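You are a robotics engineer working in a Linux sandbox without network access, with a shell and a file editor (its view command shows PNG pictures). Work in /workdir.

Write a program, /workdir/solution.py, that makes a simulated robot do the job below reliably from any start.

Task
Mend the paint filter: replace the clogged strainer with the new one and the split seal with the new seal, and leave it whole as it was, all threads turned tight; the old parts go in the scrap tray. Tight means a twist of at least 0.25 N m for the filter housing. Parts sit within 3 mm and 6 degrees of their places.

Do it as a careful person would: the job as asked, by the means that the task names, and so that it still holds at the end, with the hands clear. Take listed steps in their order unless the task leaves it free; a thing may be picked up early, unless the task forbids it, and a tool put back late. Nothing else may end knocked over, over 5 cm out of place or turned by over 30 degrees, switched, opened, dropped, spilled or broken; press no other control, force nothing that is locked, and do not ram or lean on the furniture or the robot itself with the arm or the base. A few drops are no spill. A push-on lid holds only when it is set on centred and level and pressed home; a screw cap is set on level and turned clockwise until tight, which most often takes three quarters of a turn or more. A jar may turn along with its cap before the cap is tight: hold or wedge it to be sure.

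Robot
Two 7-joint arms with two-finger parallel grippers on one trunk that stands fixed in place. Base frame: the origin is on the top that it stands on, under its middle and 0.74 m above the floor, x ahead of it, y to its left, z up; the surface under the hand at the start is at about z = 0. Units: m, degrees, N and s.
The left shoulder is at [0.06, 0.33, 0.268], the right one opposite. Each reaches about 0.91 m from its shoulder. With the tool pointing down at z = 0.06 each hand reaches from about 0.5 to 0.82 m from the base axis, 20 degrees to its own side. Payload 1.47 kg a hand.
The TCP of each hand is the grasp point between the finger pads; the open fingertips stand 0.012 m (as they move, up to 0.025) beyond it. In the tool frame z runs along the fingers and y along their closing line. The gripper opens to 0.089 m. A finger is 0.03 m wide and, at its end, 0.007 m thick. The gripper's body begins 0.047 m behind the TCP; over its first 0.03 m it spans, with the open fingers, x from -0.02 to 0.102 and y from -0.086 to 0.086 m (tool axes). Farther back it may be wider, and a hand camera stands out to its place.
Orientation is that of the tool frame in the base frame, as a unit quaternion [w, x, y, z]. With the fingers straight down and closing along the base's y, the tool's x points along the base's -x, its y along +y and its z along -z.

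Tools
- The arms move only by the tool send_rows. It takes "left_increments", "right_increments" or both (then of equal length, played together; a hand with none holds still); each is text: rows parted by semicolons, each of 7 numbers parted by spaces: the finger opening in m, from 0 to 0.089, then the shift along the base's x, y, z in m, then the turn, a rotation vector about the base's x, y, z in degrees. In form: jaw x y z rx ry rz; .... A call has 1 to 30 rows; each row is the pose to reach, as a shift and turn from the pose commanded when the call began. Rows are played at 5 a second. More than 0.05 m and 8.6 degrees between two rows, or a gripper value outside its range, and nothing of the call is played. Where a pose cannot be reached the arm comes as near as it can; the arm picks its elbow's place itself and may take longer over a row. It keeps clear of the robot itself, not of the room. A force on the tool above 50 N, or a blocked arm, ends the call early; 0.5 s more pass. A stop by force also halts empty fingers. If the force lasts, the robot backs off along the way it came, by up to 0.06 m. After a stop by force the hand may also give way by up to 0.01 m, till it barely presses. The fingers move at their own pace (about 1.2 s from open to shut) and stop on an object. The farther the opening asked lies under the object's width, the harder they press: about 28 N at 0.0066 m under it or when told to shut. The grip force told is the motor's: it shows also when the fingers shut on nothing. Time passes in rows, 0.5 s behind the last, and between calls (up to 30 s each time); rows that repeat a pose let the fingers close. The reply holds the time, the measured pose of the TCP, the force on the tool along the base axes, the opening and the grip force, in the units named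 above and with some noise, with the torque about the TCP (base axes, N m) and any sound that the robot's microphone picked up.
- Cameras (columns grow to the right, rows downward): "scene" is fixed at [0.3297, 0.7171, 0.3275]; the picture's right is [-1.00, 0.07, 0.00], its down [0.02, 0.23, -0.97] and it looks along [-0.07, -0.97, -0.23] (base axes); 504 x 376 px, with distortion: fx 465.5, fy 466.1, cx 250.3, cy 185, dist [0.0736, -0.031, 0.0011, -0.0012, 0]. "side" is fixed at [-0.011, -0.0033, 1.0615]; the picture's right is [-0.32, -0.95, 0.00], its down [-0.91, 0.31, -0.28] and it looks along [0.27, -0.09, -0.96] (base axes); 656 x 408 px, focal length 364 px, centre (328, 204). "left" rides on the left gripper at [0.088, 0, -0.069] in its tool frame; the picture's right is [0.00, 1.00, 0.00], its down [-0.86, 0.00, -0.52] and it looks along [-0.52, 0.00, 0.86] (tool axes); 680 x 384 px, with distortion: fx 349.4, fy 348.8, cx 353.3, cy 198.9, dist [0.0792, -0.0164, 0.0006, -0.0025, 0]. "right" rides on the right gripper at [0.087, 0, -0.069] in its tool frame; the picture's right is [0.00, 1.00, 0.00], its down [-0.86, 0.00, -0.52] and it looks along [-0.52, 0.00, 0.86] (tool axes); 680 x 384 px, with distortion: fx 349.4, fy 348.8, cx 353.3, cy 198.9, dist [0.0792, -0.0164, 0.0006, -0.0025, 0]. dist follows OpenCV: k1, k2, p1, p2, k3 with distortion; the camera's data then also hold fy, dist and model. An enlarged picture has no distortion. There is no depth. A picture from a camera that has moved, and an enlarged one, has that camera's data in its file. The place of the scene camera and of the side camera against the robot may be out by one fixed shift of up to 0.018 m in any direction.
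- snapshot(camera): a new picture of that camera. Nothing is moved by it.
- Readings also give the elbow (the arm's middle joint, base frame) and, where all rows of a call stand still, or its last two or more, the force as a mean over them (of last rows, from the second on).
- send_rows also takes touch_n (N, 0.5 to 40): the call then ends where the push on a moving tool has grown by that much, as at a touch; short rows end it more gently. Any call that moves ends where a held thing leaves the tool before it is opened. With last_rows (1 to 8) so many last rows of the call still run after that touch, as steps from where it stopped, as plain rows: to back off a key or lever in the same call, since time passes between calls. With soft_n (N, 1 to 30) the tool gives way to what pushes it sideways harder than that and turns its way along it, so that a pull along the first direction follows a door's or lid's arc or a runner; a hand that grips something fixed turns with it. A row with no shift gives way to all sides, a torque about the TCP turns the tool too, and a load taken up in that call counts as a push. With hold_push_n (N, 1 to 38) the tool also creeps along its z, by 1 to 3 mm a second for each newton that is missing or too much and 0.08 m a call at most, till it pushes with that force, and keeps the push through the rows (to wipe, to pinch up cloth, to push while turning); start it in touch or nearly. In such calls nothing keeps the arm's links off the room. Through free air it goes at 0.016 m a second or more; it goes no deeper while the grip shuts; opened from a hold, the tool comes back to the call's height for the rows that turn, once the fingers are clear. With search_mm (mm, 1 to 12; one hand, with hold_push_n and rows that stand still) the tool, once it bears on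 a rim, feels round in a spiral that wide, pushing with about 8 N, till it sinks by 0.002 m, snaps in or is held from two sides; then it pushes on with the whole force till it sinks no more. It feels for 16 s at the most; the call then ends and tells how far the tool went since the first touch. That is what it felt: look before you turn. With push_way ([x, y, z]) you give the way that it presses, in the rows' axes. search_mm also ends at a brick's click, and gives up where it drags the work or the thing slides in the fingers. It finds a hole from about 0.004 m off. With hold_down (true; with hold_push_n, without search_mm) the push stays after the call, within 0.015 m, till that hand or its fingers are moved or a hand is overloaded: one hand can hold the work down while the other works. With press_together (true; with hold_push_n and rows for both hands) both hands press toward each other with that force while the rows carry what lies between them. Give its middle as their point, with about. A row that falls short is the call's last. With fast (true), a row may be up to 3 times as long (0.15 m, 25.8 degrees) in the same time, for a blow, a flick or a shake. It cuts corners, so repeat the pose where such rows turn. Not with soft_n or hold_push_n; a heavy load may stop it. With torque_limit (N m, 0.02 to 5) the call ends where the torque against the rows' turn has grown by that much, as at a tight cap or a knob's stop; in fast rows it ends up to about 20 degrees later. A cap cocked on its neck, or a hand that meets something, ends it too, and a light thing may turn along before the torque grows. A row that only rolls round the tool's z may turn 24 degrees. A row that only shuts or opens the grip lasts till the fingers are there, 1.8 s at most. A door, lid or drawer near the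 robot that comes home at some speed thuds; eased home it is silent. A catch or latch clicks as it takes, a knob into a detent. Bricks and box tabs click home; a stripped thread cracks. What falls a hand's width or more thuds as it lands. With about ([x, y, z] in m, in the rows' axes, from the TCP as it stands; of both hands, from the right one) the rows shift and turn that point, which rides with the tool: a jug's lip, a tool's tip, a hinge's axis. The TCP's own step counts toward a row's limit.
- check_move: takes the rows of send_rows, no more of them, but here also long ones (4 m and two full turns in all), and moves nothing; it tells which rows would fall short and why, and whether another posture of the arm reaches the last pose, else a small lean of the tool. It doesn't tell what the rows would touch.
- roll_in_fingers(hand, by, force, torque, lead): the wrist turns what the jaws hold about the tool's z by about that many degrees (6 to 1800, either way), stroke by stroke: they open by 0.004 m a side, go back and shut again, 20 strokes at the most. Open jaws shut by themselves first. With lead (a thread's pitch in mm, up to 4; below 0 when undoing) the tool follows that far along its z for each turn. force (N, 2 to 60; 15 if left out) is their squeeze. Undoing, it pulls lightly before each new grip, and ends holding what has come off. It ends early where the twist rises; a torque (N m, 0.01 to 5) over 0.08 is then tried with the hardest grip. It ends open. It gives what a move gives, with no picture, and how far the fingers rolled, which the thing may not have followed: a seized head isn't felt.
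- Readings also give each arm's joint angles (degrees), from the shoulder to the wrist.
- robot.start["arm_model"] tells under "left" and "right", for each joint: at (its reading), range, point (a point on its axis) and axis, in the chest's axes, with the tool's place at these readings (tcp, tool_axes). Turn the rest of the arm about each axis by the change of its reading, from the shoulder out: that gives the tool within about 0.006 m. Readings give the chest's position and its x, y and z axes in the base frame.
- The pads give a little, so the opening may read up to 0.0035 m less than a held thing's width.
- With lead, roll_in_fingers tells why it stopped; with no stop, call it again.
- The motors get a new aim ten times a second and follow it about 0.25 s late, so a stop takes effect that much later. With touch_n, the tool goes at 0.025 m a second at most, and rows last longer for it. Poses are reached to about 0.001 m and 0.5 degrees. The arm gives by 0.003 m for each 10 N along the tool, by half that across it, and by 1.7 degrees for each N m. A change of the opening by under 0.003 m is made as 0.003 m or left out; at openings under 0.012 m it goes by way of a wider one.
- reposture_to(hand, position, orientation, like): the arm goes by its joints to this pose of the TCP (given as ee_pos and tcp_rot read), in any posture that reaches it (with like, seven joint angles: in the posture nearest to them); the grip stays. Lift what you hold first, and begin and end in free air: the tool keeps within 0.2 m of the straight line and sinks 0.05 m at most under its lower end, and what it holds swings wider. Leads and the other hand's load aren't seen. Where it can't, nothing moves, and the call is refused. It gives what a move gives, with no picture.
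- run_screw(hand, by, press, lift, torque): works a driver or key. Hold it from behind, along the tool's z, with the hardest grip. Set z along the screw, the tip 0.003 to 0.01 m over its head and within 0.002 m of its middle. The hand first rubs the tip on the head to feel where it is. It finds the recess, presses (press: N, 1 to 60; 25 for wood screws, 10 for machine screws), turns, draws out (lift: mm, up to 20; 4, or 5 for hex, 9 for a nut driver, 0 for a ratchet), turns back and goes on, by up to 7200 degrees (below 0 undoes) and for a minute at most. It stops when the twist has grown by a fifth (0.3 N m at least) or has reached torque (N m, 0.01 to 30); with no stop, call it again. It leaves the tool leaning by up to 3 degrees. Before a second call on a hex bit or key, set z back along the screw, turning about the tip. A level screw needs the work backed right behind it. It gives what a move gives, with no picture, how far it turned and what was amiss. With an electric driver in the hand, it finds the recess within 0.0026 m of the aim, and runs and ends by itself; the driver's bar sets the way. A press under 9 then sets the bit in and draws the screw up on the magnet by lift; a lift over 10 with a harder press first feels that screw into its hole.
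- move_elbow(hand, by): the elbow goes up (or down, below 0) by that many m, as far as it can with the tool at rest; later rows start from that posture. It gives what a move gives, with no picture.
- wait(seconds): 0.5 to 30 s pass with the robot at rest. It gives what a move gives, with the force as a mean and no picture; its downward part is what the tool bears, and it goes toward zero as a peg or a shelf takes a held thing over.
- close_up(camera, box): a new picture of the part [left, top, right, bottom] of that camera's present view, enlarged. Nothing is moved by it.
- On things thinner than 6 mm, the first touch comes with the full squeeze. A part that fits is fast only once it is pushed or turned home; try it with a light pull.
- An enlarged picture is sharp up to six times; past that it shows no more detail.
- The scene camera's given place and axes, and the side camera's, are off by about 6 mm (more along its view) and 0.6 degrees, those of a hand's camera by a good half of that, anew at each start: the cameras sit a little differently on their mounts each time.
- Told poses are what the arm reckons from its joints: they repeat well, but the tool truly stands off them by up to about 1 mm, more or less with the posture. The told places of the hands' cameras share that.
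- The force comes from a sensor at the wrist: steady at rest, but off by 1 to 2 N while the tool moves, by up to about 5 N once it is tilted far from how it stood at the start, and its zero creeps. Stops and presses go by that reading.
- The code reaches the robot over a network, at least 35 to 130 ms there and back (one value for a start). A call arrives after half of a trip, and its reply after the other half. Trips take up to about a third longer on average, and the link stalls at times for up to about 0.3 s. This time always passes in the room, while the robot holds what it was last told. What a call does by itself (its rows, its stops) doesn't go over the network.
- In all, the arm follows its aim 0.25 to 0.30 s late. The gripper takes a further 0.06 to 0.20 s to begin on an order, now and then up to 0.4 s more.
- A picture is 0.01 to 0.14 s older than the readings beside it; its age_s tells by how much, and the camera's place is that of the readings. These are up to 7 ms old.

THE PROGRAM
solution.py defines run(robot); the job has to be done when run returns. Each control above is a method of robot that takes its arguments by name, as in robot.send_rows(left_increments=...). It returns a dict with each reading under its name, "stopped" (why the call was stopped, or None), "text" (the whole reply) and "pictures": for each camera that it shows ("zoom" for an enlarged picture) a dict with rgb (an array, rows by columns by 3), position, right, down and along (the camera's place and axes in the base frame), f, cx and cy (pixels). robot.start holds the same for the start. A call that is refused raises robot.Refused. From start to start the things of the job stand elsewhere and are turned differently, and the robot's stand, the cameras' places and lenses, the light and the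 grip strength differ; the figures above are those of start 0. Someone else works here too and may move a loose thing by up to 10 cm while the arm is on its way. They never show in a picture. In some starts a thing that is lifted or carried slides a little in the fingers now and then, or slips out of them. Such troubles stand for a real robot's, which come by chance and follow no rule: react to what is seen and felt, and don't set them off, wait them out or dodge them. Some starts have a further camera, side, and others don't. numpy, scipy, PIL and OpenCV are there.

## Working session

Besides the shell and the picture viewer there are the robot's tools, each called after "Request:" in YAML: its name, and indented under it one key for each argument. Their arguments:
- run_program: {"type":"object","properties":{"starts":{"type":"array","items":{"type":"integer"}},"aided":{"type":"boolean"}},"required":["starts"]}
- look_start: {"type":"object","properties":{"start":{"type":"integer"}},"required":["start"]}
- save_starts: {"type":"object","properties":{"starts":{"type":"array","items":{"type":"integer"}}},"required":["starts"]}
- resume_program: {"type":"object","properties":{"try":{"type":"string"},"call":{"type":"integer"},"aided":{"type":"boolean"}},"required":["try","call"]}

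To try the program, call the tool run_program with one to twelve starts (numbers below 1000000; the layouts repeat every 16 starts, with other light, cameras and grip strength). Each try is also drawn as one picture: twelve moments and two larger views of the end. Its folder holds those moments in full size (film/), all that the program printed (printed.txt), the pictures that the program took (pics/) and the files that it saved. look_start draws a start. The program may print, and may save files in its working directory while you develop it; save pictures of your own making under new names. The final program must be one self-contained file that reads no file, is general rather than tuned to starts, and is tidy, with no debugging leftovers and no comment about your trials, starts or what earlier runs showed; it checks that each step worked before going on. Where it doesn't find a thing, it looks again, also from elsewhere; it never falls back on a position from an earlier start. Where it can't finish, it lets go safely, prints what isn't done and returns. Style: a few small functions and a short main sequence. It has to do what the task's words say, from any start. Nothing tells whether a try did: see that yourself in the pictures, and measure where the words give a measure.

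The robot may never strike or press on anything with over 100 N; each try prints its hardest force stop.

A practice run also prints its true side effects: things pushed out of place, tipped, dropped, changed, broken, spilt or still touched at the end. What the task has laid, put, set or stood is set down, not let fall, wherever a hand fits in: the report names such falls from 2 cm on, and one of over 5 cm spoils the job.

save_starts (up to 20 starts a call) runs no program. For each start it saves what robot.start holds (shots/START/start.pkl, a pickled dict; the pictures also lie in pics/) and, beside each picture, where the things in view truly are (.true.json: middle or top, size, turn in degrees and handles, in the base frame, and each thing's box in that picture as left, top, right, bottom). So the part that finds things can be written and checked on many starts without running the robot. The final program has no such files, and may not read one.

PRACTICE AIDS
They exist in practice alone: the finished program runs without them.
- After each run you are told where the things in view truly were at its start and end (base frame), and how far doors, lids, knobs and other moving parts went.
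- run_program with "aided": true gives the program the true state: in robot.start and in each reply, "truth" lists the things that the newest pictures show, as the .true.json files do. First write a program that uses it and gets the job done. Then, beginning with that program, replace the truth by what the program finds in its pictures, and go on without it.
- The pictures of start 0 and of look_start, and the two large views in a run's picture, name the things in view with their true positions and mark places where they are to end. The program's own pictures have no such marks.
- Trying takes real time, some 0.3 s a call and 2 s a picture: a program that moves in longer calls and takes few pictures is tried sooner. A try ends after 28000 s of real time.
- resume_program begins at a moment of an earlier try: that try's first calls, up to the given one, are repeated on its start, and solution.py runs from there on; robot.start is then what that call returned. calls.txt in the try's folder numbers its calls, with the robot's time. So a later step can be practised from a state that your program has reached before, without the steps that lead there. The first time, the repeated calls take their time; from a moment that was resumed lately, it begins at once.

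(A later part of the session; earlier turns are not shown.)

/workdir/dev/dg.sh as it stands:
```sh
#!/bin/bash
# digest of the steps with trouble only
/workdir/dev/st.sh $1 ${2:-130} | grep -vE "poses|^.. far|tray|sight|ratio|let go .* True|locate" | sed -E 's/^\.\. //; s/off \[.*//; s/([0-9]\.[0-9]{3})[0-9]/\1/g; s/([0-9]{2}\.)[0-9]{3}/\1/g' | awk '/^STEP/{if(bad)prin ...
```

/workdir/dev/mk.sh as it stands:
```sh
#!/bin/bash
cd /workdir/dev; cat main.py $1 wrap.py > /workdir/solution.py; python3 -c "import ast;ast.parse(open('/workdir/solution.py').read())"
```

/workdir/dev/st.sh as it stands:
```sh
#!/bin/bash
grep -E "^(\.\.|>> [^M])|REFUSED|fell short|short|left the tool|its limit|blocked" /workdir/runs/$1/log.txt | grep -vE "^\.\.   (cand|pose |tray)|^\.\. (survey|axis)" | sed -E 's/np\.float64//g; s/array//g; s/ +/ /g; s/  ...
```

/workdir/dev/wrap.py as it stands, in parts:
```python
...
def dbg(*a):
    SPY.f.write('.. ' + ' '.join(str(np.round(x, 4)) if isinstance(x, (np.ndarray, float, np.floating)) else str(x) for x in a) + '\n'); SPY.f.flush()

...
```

```bash
cd /workdir/runs; for r in 035_*; do echo "== $r detours $(grep -c '^.. detour' $r/log.txt)"; grep -E "MOVED|leant|its limit|blocked|hardest" $r/log.txt | sed -E 's/ p=.*q=\[[^]]*\]//' | cut -c1-200 | head -5; grep -E "^.. NEAR" $r/log.txt | cut -c1-100; done; grep -E '^.. (detour|STEP)' 035_start113/log.txt | sed -E 's/ +/ /g' | cut -c1-150 | head -50
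```

```text
== 035_start113 detours 44
>> MOVED new seal [0.584, -0.059, 0.205] -> [0.569, 0.05, 0.205] yaw 26.0->-106.0
>> MOVED new strainer [0.348, 0.003, 0.235] -> [0.568, 0.05, 0.235] yaw -30.0->-10.0
.. NEAR housing [0.49  0.385 0.   ] [0.0585]
.. NEAR retainer [0.585 0.375 0.   ] [0.0453]
.. NEAR core [0.585 0.295 0.   ] [0.0453]
== 035_start114 detours 19
>> MOVED new seal [0.456, 0.296, 0.204] -> [0.375, 0.092, 0.204] yaw 96.0->153.0
>> MOVED new strainer [0.544, 0.19, 0.246] -> [0.396, 0.521, 0.243] yaw -86.0->154.0
.. NEAR housing [0.715 0.375 0.   ] [0.05]
.. NEAR retainer [0.675 0.3   0.   ] [0.0652]
.. NEAR core [0.615 0.24  0.   ] [0.0495]
== 035_start115 detours 37
>> MOVED new seal [0.284, -0.074, 0.205] -> [0.25, -0.22, 0.205] yaw -53.0->-53.0
>> MOVED new strainer [0.157, -0.093, 0.235] -> [0.25, -0.22, 0.236] yaw -43.0->-87.0
.. NEAR housing [0.585 0.255 0.   ] [0.0461]
.. NEAR retainer [0.355 0.12  0.   ] [0.0738]
.. NEAR core [0.34 0.03 0.  ] [0.065]
== 035_start116 detours 30
>> MOVED new seal [0.513, 0.174, 0.204] -> [0.375, 0.093, 0.204] yaw 147.0->-160.0
>> MOVED new strainer [0.416, 0.195, 0.234] -> [0.431, 0.165, 0.234] yaw 124.0->120.0
.. NEAR housing [0.715 0.37  0.   ] [0.0453]
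.. NEAR retainer [0.63  0.365 0.   ] [0.057]
.. NEAR core [0.665 0.295 0.   ] [0.068]
== 035_start117 detours 51
>> MOVED new seal [0.279, 0.211, 0.005] -> [0.271, 0.2, 0.005] yaw -47.0->-43.0
>> MOVED new strainer [0.528, 0.148, 0.235] -> [0.499, 0.207, 0.234] yaw -93.0->-87.0
.. NEAR housing [0.62  0.365 0.   ] [0.0632]
.. NEAR retainer [0.61  0.255 0.   ] [0.0743]
.. NEAR core [ 0.49 -0.17  0.  ] [0.0707]
.. NEAR core [ 0.49 -0.17  0.  ] [0.0707]
== 035_start119 detours 26
>> MOVED new seal [0.37, 0.21, 0.204] -> [0.375, 0.093, 0.204] yaw -17.0->-23.0
>> MOVED new strainer [0.466, 0.0, 0.234] -> [0.42, -0.009, 0.235] yaw 57.0->53.0
.. NEAR housing [0.715 0.38  0.   ] [0.05]
.. NEAR retainer [0.705 0.295 0.   ] [0.0461]
.. NEAR core [0.625 0.265 0.   ] [0.0743]
.. STEP housing take_off
.. detour [0.5695 0.0496 0.2903] [0.5628 0.1132] [0.0566] [0.52 0.07 0.29] [0.49 0.32 0.29]
.. detour [0.5204 0.0706 0.2898] [0.5507 0.1722] [0.055] [0.485 0.15 0.29 ] [0.49 0.32 0.29]
.. detour [0.4854 0.1497 0.2897] [0.5341 0.2264] [0.0762] [0.495 0.245 0.29 ] [0.49 0.32 0.29]
.. STEP retainer park
.. detour [0.4903 0.3838 0.2206] [0.4903 0.3838] [0.0585] [0.49 0.32 0.22] [0.57 0.04 0.22]
.. detour [0.4896 0.3196 0.2196] [0.5451 0.2655] [0.0901] [0.51 0.27 0.22] [0.57 0.04 0.22]
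.. detour [0.5103 0.2696 0.2202] [0.5623 0.1961] [0.045] [0.485 0.2 0.22 ] [0.57 0.04 0.22]
.. detour [0.485 0.1995 0.2197] [0.5711 0.1207] [0.0495] [0.52 0.07 0.22] [0.57 0.04 0.22]
.. detour [0.5696 0.0495 0.227 ] [0.5647 0.111 ] [0.0602] [0.52 0.07 0.227] [0.5 0.315 0.227]
.. detour [0.5195 0.0703 0.2269] [0.5547 0.1685] [0.05] [0.485 0.15 0.227] [0.5 0.315 0.227]
.. detour [0.4846 0.1505 0.227 ] [0.5401 0.2218] [0.0696] [0.495 0.245 0.227] [0.5 0.315 0.227]
.. STEP clogged strainer scrap
.. detour [0.575 0.3746 0.2204] [0.575 0.3746] [0.0453] [0.5 0.315 0.22 ] [0.57 0.04 0.22]
.. detour [0.4999 0.3144 0.2202] [0.5973 0.2461] [0.0391] [0.51 0.27 0.22] [0.57 0.04 0.22]
.. detour [0.5104 0.2696 0.2197] [0.5967 0.1782] [0.01] [0.485 0.2 0.22 ] [0.57 0.04 0.22]
.. detour [0.4849 0.2 0.2195] [0.5877 0.1092] [0.0474] [0.57 0.04 0.22] [0.57 0.04 0.22]
.. STEP core park
.. detour [0.5695 0.0502 0.2895] [0.5648 0.1049] [0.064] [0.525 0.065 0.29 ] [0.51 0.29 0.29]
.. detour [0.5246 0.0646 0.2898] [0.556 0.1563] [0.05] [0.485 0.15 0.29 ] [0.51 0.29 0.29]
.. detour [0.4857 0.1493 0.2898] [0.5437 0.2044] [0.0608] [0.485 0.205 0.29 ] [0.51 0.29 0.29]
.. detour [0.4855 0.2047 0.2902] [0.5282 0.249 ] [0.093] [0.51 0.27 0.29] [0.51 0.29 0.29]
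.. STEP split seal scrap
.. detour [0.5798 0.2952 0.2194] [0.5798 0.2952] [0.0502] [0.51 0.29 0.22] [0.57 0.04 0.22]
.. detour [0.5097 0.2899 0.2204] [0.5897 0.1965] [0.015] [0.485 0.2 0.22 ] [0.57 0.04 0.22]
.. detour [0.4847 0.1997 0.22 ] [0.588 0.145] [0.018] [0.49 0.12 0.22] [0.57 0.04 0.22]
.. detour [0.49 0.1197 0.2201] [0.5815 0.0927] [0.065] [0.57 0.04 0.22] [0.57 0.04 0.22]
.. STEP new seal insert
.. STEP core insert
.. detour [0.5711 0.0494 0.22 ] [0.566 0.1044] [0.064] [0.525 0.065 0.22 ] [0.51 0.29 0.22]
.. detour [0.5246 0.0648 0.2201] [0.5569 0.1561] [0.05] [0.485 0.15 0.22 ] [0.51 0.29 0.22]
.. detour [0.4845 0.1502 0.2206] [0.5443 0.2043] [0.0608] [0.485 0.205 0.22 ] [0.51 0.29 0.22]
.. detour [0.4854 0.2052 0.2205] [0.5285 0.2489] [0.093] [0.51 0.27 0.22] [0.51 0.29 0.22]
.. detour [0.5805 0.2961 0.2901] [0.5805 0.2961] [0.0502] [0.51 0.29 0.29] [0.57 0.04 0.29]
.. detour [0.5096 0.2896 0.2901] [0.5903 0.1969] [0.015] [0.485 0.2 0.29 ] [0.57 0.04 0.29]
.. detour [0.4847 0.199 0.2903] [0.5884 0.1453] [0.018] [0.49 0.12 0.29] [0.57 0.04 0.29]
.. detour [0.4897 0.1198 0.2899] [0.5817 0.0929] [0.065] [0.57 0.04 0.29] [0.57 0.04 0.29]
.. STEP new strainer insert
.. STEP retainer insert
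.. detour [0.5706 0.0505 0.22 ] [0.5654 0.1118] [0.0602] [0.52 0.07 0.22] [0.5 0.315 0.22 ]
.. detour [0.5201 0.0703 0.22 ] [0.5551 0.1691] [0.05] [0.485 0.15 0.22 ] [0.5 0.315 0.22 ]
.. detour [0.4851 0.1508 0.2198] [0.5403 0.2222] [0.0696] [0.495 0.245 0.22 ] [0.5 0.315 0.22 ]
.. detour [0.5749 0.3751 0.2266] [0.5749 0.3751] [0.0453] [0.5 0.315 0.227] [0.57 0.04 0.227]
.. detour [0.4992 0.3147 0.2268] [0.5973 0.2464] [0.0391] [0.51 0.27 0.227] [0.57 0.04 0.227]
.. detour [0.5096 0.2712 0.2275] [0.5967 0.1784] [0.01] [0.485 0.2 0.227] [0.57 0.04 0.227]
.. detour [0.485 0.1995 0.2273] [0.5877 0.1093] [0.0474] [0.57 0.04 0.227] [0.57 0.04 0.227]
.. STEP housing screw_on
.. detour [0.5695 0.0503 0.2368] [0.5627 0.1137] [0.0566] [0.52 0.07 0.22] [0.49 0.32 0.22]
.. detour [0.5201 0.07 0.2199] [0.5506 0.1725] [0.055] [0.485 0.15 0.22 ] [0.49 0.32 0.22]
.. detour [0.4849 0.1502 0.2206] [0.534 0.2266] [0.0762] [0.495 0.245 0.22 ] [0.49 0.32 0.22]
```

```bash
cd /workdir; for r in 035_start113 035_start114 035_start117; do echo "== $r"; dev/dg.sh $r 150 | grep -vE "reposture|detour"; done
```

```text
== 035_start113
STEP split seal scrap
#200 t=387.0 repo left p=[0.428, -0.028, 0.233] F=[-1.3, -1.7, -0.1] Tz=0.0 gap=0.021 g=1.0 heard: thud | stopped (left hand): the held thing left
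near split seal 0.799 [ 0.438 -0.021 0.004] 0.0 0.0 T[0.439, -0.022, 0.005]t0 G
STEP housing screw_on
searched housing [0.513 0.770 5. ]
near housing 0.485 [0.569 0.049 0.119] 0.0 0.0 T[0.57, 0.05, 0.121]t0 G
searched housing [-0.687 -0.129 2.2 ] G
tight 1070.0 True
>> The housing is tight: its twist rose to 0.5 N m after 1070 degrees.
== 035_start114
STEP new seal insert G
searched new seal [-0.160 -1.055 -0.1 ]
STEP core insert G
searched core [0.939 0.144 0. ]
STEP new strainer insert G
#275 t=594.0 send_rows ['0.0000 0.0000 0.0000 0.1990 -0.0819 0.1393 -0.0013 /21'] p=[0.476, 0.183, 0.226] F=[-0.4, -0.7, 0.4] Tz=0.0 gap=0.0
near new strainer 0.589 [0.546 0.190 0.015] 87. 4.927 T[0.545, 0.189, 0.013]t90 G
tip new strainer 77 0.050 0.009
near new strainer 0.436 [0.376 0.569 0.035 ] 0.0 0.0 T[0.377, 0.568, 0.036]t178? G
STEP housing screw_on G
searched housing [-3.660 2.544 4. ]
near housing 0.335 [0.375 0.092 0.119] 0.0 0.0 T[0.375, 0.092, 0.121]t0 G G
tight 1157.0 True
>> The housing is tight: its twist rose to 0.5 N m after 1157 degrees.
== 035_start117
STEP new seal insert
#239 t=460.5 send_rows ['0.0000 0.0000 0.0000 0.1990 -0.0518 -0.3198 -0.0602 /21'] p=[0.281, 0.210, 0.223] F=[0.2, -0.5, 0.7] Tz=0.0 gap=0.0
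near new seal 1.295 [0.278 0.210 0.004] 0.0 0.0 T[0.28, 0.212, 0.005]t0 G
#266 t=505.1 send_rows ['0.0000 0.0000 0.0000 0.1990 -0.0560 -0.0997 -0.2916 /21'] p=[0.279, 0.210, 0.146] F=[0.4, -0.6, 0.9] Tz=0.0 gap=0.0
near new seal 1.295 [0.269 0.198 0.004] 0.0 0.0 T[0.271, 0.2, 0.005]t0 G
searched new seal [ 1.970 -0.347 -0.4 ]
STEP core insert
searched core [-1.829 1.353 15.5 ]
NEAR core [ 0.49 -0.17 0. ] [0.070]
near core 0.799 [ 0.488 -0.174 0.047 ] 0.0 0.0 T[0.483, -0.171, 0.048]t0 G
searched core [3.970 1.853 0.2 ]
STEP retainer insert
grasp retainer False 
near retainer 1.097 [0.548 0.237 0.008 ] 0.0 0.0 T[0.55, 0.239, 0.011]t0 G
searched retainer [ 0.770 -1.947 6. ]
near retainer 0.071 [0.404 0.341 0.003] 115. -115. T[0.574, 0.378, 0.011]t0
near retainer 1.103 [0.573 0.376 0.008 ] 0.0 0.0 T[0.574, 0.378, 0.011]t0
grasp retainer False 
near retainer 1.101 [0.573 0.377 0.008 ] 0.0 0.0 T[0.574, 0.378, 0.011]t0 G
tip retainer -15 0.029 0.001
near retainer 1.100 [ 0.196 -0.032 0.008 ] 0.0 0.0 T[0.197, -0.032, 0.011]t0 G
```

```bash
cd /workdir/dev; cat > steps.py <<'EOF'

# ---- practice: name the steps in the log ----
_move = move
def move(hand, bench, part, put):
    dbg('STEP', part.name, put.__name__)
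    _move(hand, bench, part, put)
EOF
./mk.sh steps.py; cat > batch.sh <<'EOF'
#!/bin/bash
# digest of a batch: batch.sh 036
cd /workdir/runs; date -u
for r in $1_*; do echo "== $r detours $(grep -c '^.. detour' $r/log.txt)"
 grep -E "MOVED (leaflet|scrap)|leant|its limit|was blocked|hardest" $r/log.txt | sed -E 's/ p=.*q=\[[^]]*\]//' | cut -c1-200 | head -3
 /workdir/dev/dg.sh $r 150 | grep -vE "reposture|detour|^tight|housing is tight" | sed -E 's/^#[0-9]+ t=[0-9.]+ (send_rows|repo) .* p=(\[[^]]*\]).*/  SLIP \2/'
done
EOF
chmod +x batch.sh
```

```text
(no output)
```

Request:
run_program:
  starts: [120,121,122,123,124,125,126,127,128,129,130,131]
  aided: true

```text
start 120: the program ran to its end; ended at 1096 s after 599 calls; force stops 0; side effects: none; picture: runs/036_start120/film.png
truly, at the start (base frame, m): new seal middle [0.45, 0.015, 0.005], turned -160.0 degrees; new strainer middle [0.423, 0.266, 0.035], turned 136.0 degrees; filter housing middle [0.375, 0.092, 0.117], turned -135.0 degrees; split seal middle [0.375, 0.092, 0.056], turned -135.0 degrees; scrap tray top [0.541, 0.207, 0.004], turned -31.0 degrees
truly, at the end (base frame, m): filter core middle [0.259, -0.11, 0.048], turned -163.0 degrees; new seal middle [0.399, -0.021, 0.005], turned -106.0 degrees; new strainer middle [0.423, 0.266, 0.035], turned 136.0 degrees; filter retainer middle [0.279, 0.23, 0.011], turned -123.0 degrees; filter housing middle [0.22, 0.01, 0.057], turned -51.0 degrees; clogged strainer middle [0.6, 0.209, 0.039], turned 169.0 degrees; split seal middle [0.512, 0.224, 0.009], turned -1.0 degrees; scrap tray top [0.541, 0.207, 0.004], turned -31.0 degrees
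Stopped: the new seal could not be put in its place. Not done: insert the new seal, insert the core, insert the new strainer, insert the retainer, screw on the housing.

start 121: the program ran to its end; ended at 833 s after 369 calls; force stops 0; side effects: none; picture: runs/036_start121/film.png
truly, at the start (base frame, m): new seal middle [0.409, 0.12, 0.005], turned -58.0 degrees; new strainer middle [0.451, 0.044, 0.035], turned -110.0 degrees; filter housing middle [0.52, 0.05, 0.117], turned 0.0 degrees; split seal middle [0.52, 0.05, 0.056], turned 0.0 degrees; scrap tray top [0.18, -0.04, 0.004], turned 0.0 degrees; leaflet middle [0.402, 0.332, 0.133], turned -3.0 degrees; scrap tray middle [0.18, -0.04, 0.018], turned 0.0 degrees
truly, at the end (base frame, m): new seal middle [0.519, 0.05, 0.056], turned 172.0 degrees; new strainer middle [0.52, 0.051, 0.106], turned -76.0 degrees; filter retainer middle [0.519, 0.05, 0.152], turned 12.0 degrees; filter housing middle [0.52, 0.05, 0.117], turned 59.0 degrees; clogged strainer middle [0.227, -0.005, 0.039], turned -82.0 degrees; split seal middle [0.147, -0.041, 0.009], turned -26.0 degrees; scrap tray top [0.18, -0.04, 0.004], turned 0.0 degrees
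The housing is tight: its twist rose to 0.5 N m after 1193 degrees.

start 122: the program ran to its end; ended at 844 s after 373 calls; force stops 0; side effects: none; picture: runs/036_start122/film.png
truly, at the start (base frame, m): new seal middle [0.219, -0.035, 0.005], turned 63.0 degrees; new strainer middle [0.319, -0.189, 0.035], turned 66.0 degrees; filter housing middle [0.25, -0.22, 0.117], turned -90.0 degrees; split seal middle [0.25, -0.22, 0.056], turned -90.0 degrees; scrap tray top [0.16, 0.12, 0.004], turned -90.0 degrees; leaflet middle [0.509, -0.142, 0.133], turned -85.0 degrees
truly, at the end (base frame, m): new seal middle [0.249, -0.22, 0.056], turned -172.0 degrees; new strainer middle [0.249, -0.221, 0.106], turned -22.0 degrees; filter housing middle [0.25, -0.22, 0.117], turned 167.0 degrees; clogged strainer middle [0.193, 0.162, 0.039], turned -121.0 degrees; split seal middle [0.157, 0.083, 0.009], turned 167.0 degrees; scrap tray top [0.16, 0.12, 0.004], turned -90.0 degrees; leaflet middle [0.509, -0.142, 0.133], turned -85.0 degrees
The housing is tight: its twist rose to 0.5 N m after 1070 degrees.

start 123: the program ran to its end; ended at 842 s after 373 calls; force stops 0; side effects: none; picture: runs/036_start123/film.png
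truly, at the start (base frame, m): new seal middle [0.382, 0.05, 0.005], turned 55.0 degrees; new strainer middle [0.376, -0.23, 0.035], turned 21.0 degrees; filter housing middle [0.403, -0.12, 0.117], turned -45.0 degrees; split seal middle [0.403, -0.12, 0.056], turned -45.0 degrees; scrap tray top [0.214, -0.035, 0.004], turned -59.0 degrees; leaflet middle [0.465, 0.2, 0.133], turned -50.0 degrees
truly, at the end (base frame, m): new seal middle [0.404, -0.12, 0.056], turned 103.0 degrees; new strainer middle [0.403, -0.119, 0.106], turned -77.0 degrees; filter housing middle [0.403, -0.12, 0.117], turned 31.0 degrees; clogged strainer middle [0.219, 0.024, 0.039], turned 6.0 degrees; split seal middle [0.231, -0.063, 0.009], turned -19.0 degrees; scrap tray top [0.214, -0.035, 0.004], turned -59.0 degrees
The housing is tight: its twist rose to 0.5 N m after 1079 degrees.

start 124: the program ran to its end; ended at 811 s after 371 calls; force stops 0; side effects: none; picture: runs/036_start124/film.png
truly, at the start (base frame, m): new seal middle [0.33, -0.036, 0.005], turned -1.0 degrees; new strainer middle [0.37, -0.148, 0.035], turned -133.0 degrees; filter housing middle [0.3, -0.17, 0.117], turned -90.0 degrees; split seal middle [0.3, -0.17, 0.056], turned -90.0 degrees; scrap tray top [0.154, 0.035, 0.004], turned -7.0 degrees; leaflet middle [0.517, 0.075, 0.133], turned -86.0 degrees
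truly, at the end (base frame, m): new seal middle [0.301, -0.171, 0.056], turned -22.0 degrees; new strainer middle [0.3, -0.17, 0.106], turned -160.0 degrees; filter housing middle [0.3, -0.17, 0.117], turned 9.0 degrees; clogged strainer middle [0.109, 0.07, 0.039], turned 75.0 degrees; split seal middle [0.186, 0.03, 0.009], turned 78.0 degrees; scrap tray top [0.154, 0.035, 0.004], turned -7.0 degrees
The housing is tight: its twist rose to 0.5 N m after 1080 degrees.

start 125: the program ran to its end; ended at 777 s after 344 calls; force stops 0; side effects: none; picture: runs/036_start125/film.png
truly, at the start (base frame, m): new seal middle [0.374, 0.039, 0.005], turned -134.0 degrees; new strainer middle [0.607, -0.044, 0.035], turned -73.0 degrees; filter housing middle [0.57, 0.05, 0.117], turned 0.0 degrees; split seal middle [0.57, 0.05, 0.056], turned 0.0 degrees; scrap tray top [0.385, -0.113, 0.004], turned -24.0 degrees; leaflet middle [0.488, 0.335, 0.133], turned -3.0 degrees; scrap tray middle [0.385, -0.113, 0.018], turned -24.0 degrees
truly, at the end (base frame, m): new seal middle [0.571, 0.05, 0.056], turned -40.0 degrees; new strainer middle [0.57, 0.05, 0.106], turned 11.0 degrees; filter housing middle [0.57, 0.05, 0.117], turned 63.0 degrees; clogged strainer middle [0.414, -0.158, 0.039], turned -84.0 degrees; split seal middle [0.354, -0.099, 0.009], turned 172.0 degrees; scrap tray top [0.385, -0.113, 0.004], turned -24.0 degrees; leaflet middle [0.488, 0.335, 0.133], turned -3.0 degrees
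The housing is tight: its twist rose to 0.5 N m after 1071 degrees.

start 126: the program ran to its end; ended at 802 s after 343 calls; force stops 0; side effects: none; picture: runs/036_start126/film.png
truly, at the start (base frame, m): new seal middle [0.556, 0.144, 0.005], turned -56.0 degrees; new strainer middle [0.335, -0.177, 0.035], turned -99.0 degrees; filter housing middle [0.52, 0.05, 0.117], turned 0.0 degrees; split seal middle [0.52, 0.05, 0.056], turned 0.0 degrees; scrap tray top [0.18, -0.04, 0.004], turned 0.0 degrees; leaflet middle [0.421, 0.341, 0.133], turned -1.0 degrees
truly, at the end (base frame, m): new seal middle [0.52, 0.05, 0.056], turned -37.0 degrees; new strainer middle [0.52, 0.051, 0.106], turned -79.0 degrees; filter retainer middle [0.519, 0.05, 0.152], turned 21.0 degrees; filter housing middle [0.52, 0.05, 0.117], turned 72.0 degrees; clogged strainer middle [0.229, -0.008, 0.039], turned -61.0 degrees; split seal middle [0.144, -0.044, 0.009], turned 135.0 degrees; scrap tray top [0.18, -0.04, 0.004], turned 0.0 degrees
The housing is tight: its twist rose to 0.5 N m after 1079 degrees.

start 127: the program ran to its end; ended at 770 s after 341 calls; force stops 0; side effects: none; picture: runs/036_start127/film.png
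truly, at the start (base frame, m): new seal middle [0.339, 0.068, 0.005], turned 24.0 degrees; new strainer middle [0.434, 0.14, 0.035], turned -127.0 degrees; filter housing middle [0.47, 0.05, 0.117], turned 0.0 degrees; split seal middle [0.47, 0.05, 0.056], turned 0.0 degrees; scrap tray top [0.176, -0.072, 0.004], turned -18.0 degrees; leaflet middle [0.358, 0.327, 0.133], turned 5.0 degrees
truly, at the end (base frame, m): new seal middle [0.471, 0.05, 0.056], turned -37.0 degrees; new strainer middle [0.471, 0.05, 0.106], turned -124.0 degrees; filter retainer middle [0.471, 0.05, 0.152], turned -1.0 degrees; filter housing middle [0.47, 0.05, 0.117], turned 90.0 degrees; clogged strainer middle [0.141, -0.029, 0.039], turned -62.0 degrees; split seal middle [0.209, -0.085, 0.009], turned 164.0 degrees; scrap tray top [0.176, -0.072, 0.004], turned -18.0 degrees; leaflet middle [0.358, 0.327, 0.133], turned 5.0 degrees
The housing is tight: its twist rose to 0.5 N m after 1070 degrees.

start 128: the program ran to its end; ended at 1064 s after 493 calls; force stops 0; side effects: none; picture: runs/036_start128/film.png
truly, at the start (base frame, m): new seal middle [0.158, -0.12, 0.005], turned -99.0 degrees; new strainer middle [0.338, -0.218, 0.035], turned -60.0 degrees; filter housing middle [0.25, -0.22, 0.117], turned -90.0 degrees; split seal middle [0.25, -0.22, 0.056], turned -90.0 degrees; scrap tray top [0.16, 0.12, 0.004], turned -90.0 degrees; leaflet middle [0.538, 0.039, 0.133], turned -93.0 degrees
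truly, at the end (base frame, m): new seal middle [0.251, -0.221, 0.056], turned 148.0 degrees; new strainer middle [0.25, -0.221, 0.106], turned 148.0 degrees; filter retainer middle [0.25, -0.22, 0.152], turned -30.0 degrees; filter housing middle [0.25, -0.22, 0.117], turned -16.0 degrees; clogged strainer middle [0.195, 0.168, 0.039], turned -141.0 degrees; split seal middle [0.159, 0.082, 0.009], turned 177.0 degrees; scrap tray top [0.16, 0.12, 0.004], turned -90.0 degrees
The housing is tight: its twist rose to 0.5 N m after 1071 degrees.

start 129: the program ran to its end; ended at 797 s after 354 calls; force stops 0; side effects: none; picture: runs/036_start129/film.png
truly, at the start (base frame, m): new seal middle [0.585, -0.059, 0.005], turned 26.0 degrees; new strainer middle [0.349, 0.003, 0.035], turned -29.0 degrees; filter housing middle [0.57, 0.05, 0.117], turned 0.0 degrees; split seal middle [0.57, 0.05, 0.056], turned 0.0 degrees; scrap tray top [0.23, -0.04, 0.004], turned 0.0 degrees; scrap tray middle [0.23, -0.04, 0.018], turned 0.0 degrees
truly, at the end (base frame, m): new seal middle [0.57, 0.051, 0.056], turned -77.0 degrees; new strainer middle [0.571, 0.049, 0.106], turned -21.0 degrees; filter retainer middle [0.572, 0.051, 0.152], turned 80.0 degrees; filter housing middle [0.57, 0.05, 0.117], turned -113.0 degrees; clogged strainer middle [0.184, -0.007, 0.039], turned -60.0 degrees; split seal middle [0.266, -0.038, 0.009], turned 168.0 degrees; scrap tray top [0.23, -0.04, 0.004], turned 0.0 degrees; leaflet middle [0.721, 0.194, 0.235], turned -36.0 degrees
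The housing is tight: its twist rose to 0.5 N m after 1071 degrees.

start 130: the program ran to its end; ended at 1037 s after 464 calls; force stops 0; side effects: none; picture: runs/036_start130/film.png
truly, at the start (base frame, m): new seal middle [0.456, 0.297, 0.005], turned 96.0 degrees; new strainer middle [0.476, 0.183, 0.035], turned -28.0 degrees; filter housing middle [0.375, 0.092, 0.117], turned -135.0 degrees; split seal middle [0.375, 0.092, 0.056], turned -135.0 degrees; scrap tray top [0.551, 0.396, 0.004], turned -135.0 degrees; scrap tray middle [0.551, 0.396, 0.018], turned -135.0 degrees
truly, at the end (base frame, m): new seal middle [0.375, 0.091, 0.056], turned 73.0 degrees; new strainer middle [0.374, 0.091, 0.106], turned 173.0 degrees; filter retainer middle [0.373, 0.092, 0.152], turned -6.0 degrees; filter housing middle [0.375, 0.092, 0.117], turned 43.0 degrees; clogged strainer middle [0.552, 0.44, 0.039], turned -104.0 degrees; split seal middle [0.526, 0.371, 0.009], turned 87.0 degrees; scrap tray top [0.551, 0.396, 0.004], turned -135.0 degrees
The housing is tight: its twist rose to 0.5 N m after 1095 degrees.

start 131: the program ran to its end; ended at 175 s after 115 calls; force stops 0; side effects: none; picture: runs/036_start131/film.png
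truly, at the start (base frame, m): new seal middle [0.283, -0.075, 0.005], turned -53.0 degrees; new strainer middle [0.157, -0.093, 0.035], turned -43.0 degrees; filter housing middle [0.25, -0.22, 0.117], turned -90.0 degrees; split seal middle [0.25, -0.22, 0.056], turned -90.0 degrees; scrap tray top [0.16, 0.12, 0.004], turned -90.0 degrees; leaflet middle [0.496, -0.028, 0.133], turned -89.0 degrees
truly, at the end (base frame, m): new seal middle [0.283, -0.075, 0.005], turned -53.0 degrees; new strainer middle [0.157, -0.093, 0.035], turned -43.0 degrees; filter housing middle [0.25, -0.22, 0.121], turned -46.0 degrees; split seal middle [0.25, -0.22, 0.056], turned -90.0 degrees; scrap tray top [0.16, 0.12, 0.004], turned -90.0 degrees; leaflet middle [0.496, -0.028, 0.133], turned -89.0 degrees; scrap tray middle [0.16, 0.12, 0.018], turned -90.0 degrees
Stopped: row 1 steps farther than a row can; nothing moved. Not done: take off the housing, park the retainer, scrap the clogged strainer, park the core, scrap the split seal, insert the new seal, insert the core, insert the new strainer, insert the retainer, screw on the housing.
```

```bash
/workdir/dev/batch.sh 036
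```

```text
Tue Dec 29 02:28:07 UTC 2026
== 036_start120 detours 4
STEP new seal insert
grasp new seal False 
near new seal 0.715 [ 0.415 -0.073 0.004] 0.0 0.0 T[0.414, -0.074, 0.005]t0 G
  SLIP [0.414, -0.072, 0.073]
near new seal 0.661 [ 0.424 -0.062 0.004] 0.0 0.0 T[0.424, -0.063, 0.005]t0 G
  SLIP [0.423, -0.063, 0.071]
near new seal 0.661 [ 0.426 -0.055 0.004] 0.0 0.0 T[0.427, -0.056, 0.005]t0 G
  SLIP [0.426, -0.055, 0.072]
near new seal 0.622 [ 0.414 -0.057 0.004] 0.0 0.0 T[0.414, -0.058, 0.005]t0 G
  SLIP [0.414, -0.057, 0.072]
near new seal 0.667 [ 0.417 -0.051 0.004] 0.0 0.0 T[0.417, -0.052, 0.005]t0 G
  SLIP [0.417, -0.051, 0.073]
near new seal 0.658 [ 0.422 -0.045 0.004] 0.0 0.0 T[0.422, -0.045, 0.005]t0 G
  SLIP [0.422, -0.045, 0.072]
near new seal 0.681 [ 0.412 -0.047 0.004] 0.0 0.0 T[0.412, -0.048, 0.005]t0 G
  SLIP [0.411, -0.047, 0.073]
near new seal 0.672 [ 0.420 -0.044 0.004] 0.0 0.0 T[0.42, -0.044, 0.005]t0 G
  SLIP [0.420, -0.044, 0.072]
near new seal 0.676 [ 0.411 -0.046 0.004] 0.0 0.0 T[0.411, -0.047, 0.005]t0 G
  SLIP [0.411, -0.045, 0.073]
near new seal 0.659 [ 0.412 -0.034 0.004] 0.0 0.0 T[0.413, -0.035, 0.005]t0 G
  SLIP [0.412, -0.035, 0.070]
near new seal 0.686 [ 0.400 -0.037 0.004] 0.0 0.0 T[0.4, -0.038, 0.005]t0 G
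  SLIP [0.399, -0.037, 0.072]
near new seal 0.659 [ 0.402 -0.025 0.004] 0.0 0.0 T[0.402, -0.026, 0.005]t0 G
  SLIP [0.402, -0.025, 0.071]
near new seal 0.665 [ 0.396 -0.031 0.004] 0.0 0.0 T[0.396, -0.032, 0.005]t0 G
  SLIP [0.396, -0.031, 0.072]
>> Stopped: the new seal could not be put in its place. Not done: insert the new seal, insert the core, insert the new strainer, insert the retainer, 
== 036_start121 detours 1
STEP clogged strainer scrap G
  SLIP [0.519, 0.050, 0.205]
near clogged strainer 0.379 [0.518 0.050 0.106 ] 0.0 0.0 T[0.519, 0.05, 0.106]t0 G
== 036_start122 detours 32
== 036_start123 detours 2
STEP retainer insert G
near retainer 0.965 [ 0.402 -0.120 0.149 ] 0.0 0.0 T[0.403, -0.121, 0.152]t0 G
== 036_start124 detours 27
STEP core insert
searched core [ 0.414 -0.44 -1.2 ]
== 036_start125 detours 4
== 036_start126 detours 1
STEP core insert G
searched core [ 2.178 -0.961 -0.2 ]
== 036_start127 detours 1
== 036_start128 detours 19
STEP new strainer insert G
  SLIP [0.339, -0.218, 0.264]
near new strainer 0.61 [ 0.320 -0.177 0.015] 85. 85. T[0.319, -0.178, 0.013]t90 G
tip new strainer 3 0.027 1.218
near new strainer 0.636 [ 0.173 -0.097 0.015] 85. -161. T[0.173, -0.097, 0.013]t90 G
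tip new strainer 71 0.052 0.004
near new strainer 0.357 [0.448 0.321 0.035 ] 0.0 0.0 T[0.448, 0.322, 0.035]t180 G
STEP housing screw_on G
  SLIP [0.279, -0.052, 0.173]
near housing 0.399 [ 0.277 -0.054 0.055 ] 0.0 0.0 T[0.276, -0.054, 0.057]t0 G G
== 036_start129 detours 16
== 036_start130 detours 2
STEP new strainer insert G
near new strainer 0.364 [0.374 0.090 0.106 ] 0.0 0.0 T[0.375, 0.091, 0.106]t0 G
STEP retainer insert G
searched retainer [1.448 1.366 8.3 ]
near retainer 0.973 [0.199 0.048 0.008 ] 0.0 0.0 T[0.2, 0.049, 0.011]t0
grasp retainer False 
near retainer 0.929 [0.122 0.023 0.008 ] 0.0 0.0 T[0.123, 0.023, 0.011]t0 G
== 036_start131 detours 0
STEP housing take_off G
  SLIP [0.249, -0.218, 0.158]
#113 send_rows {'left_increments': '0.0660 0.0000 0.0000 0.0610 -0.0935 -0.1715 119.4 /8'} REFUSED row 1 steps farther than a row can; nothi
#115 send_rows {'left_increments': '0.0780 0.0000 0.0000 0.2610 -0.0935 -0.1715 119.4 /28'} REFUSED row 1 steps farther than a row can; noth
>> Stopped: row 1 steps farther than a row can; nothing moved. Not done: take off the housing, park the retainer, scrap the clogged strainer, park the
```

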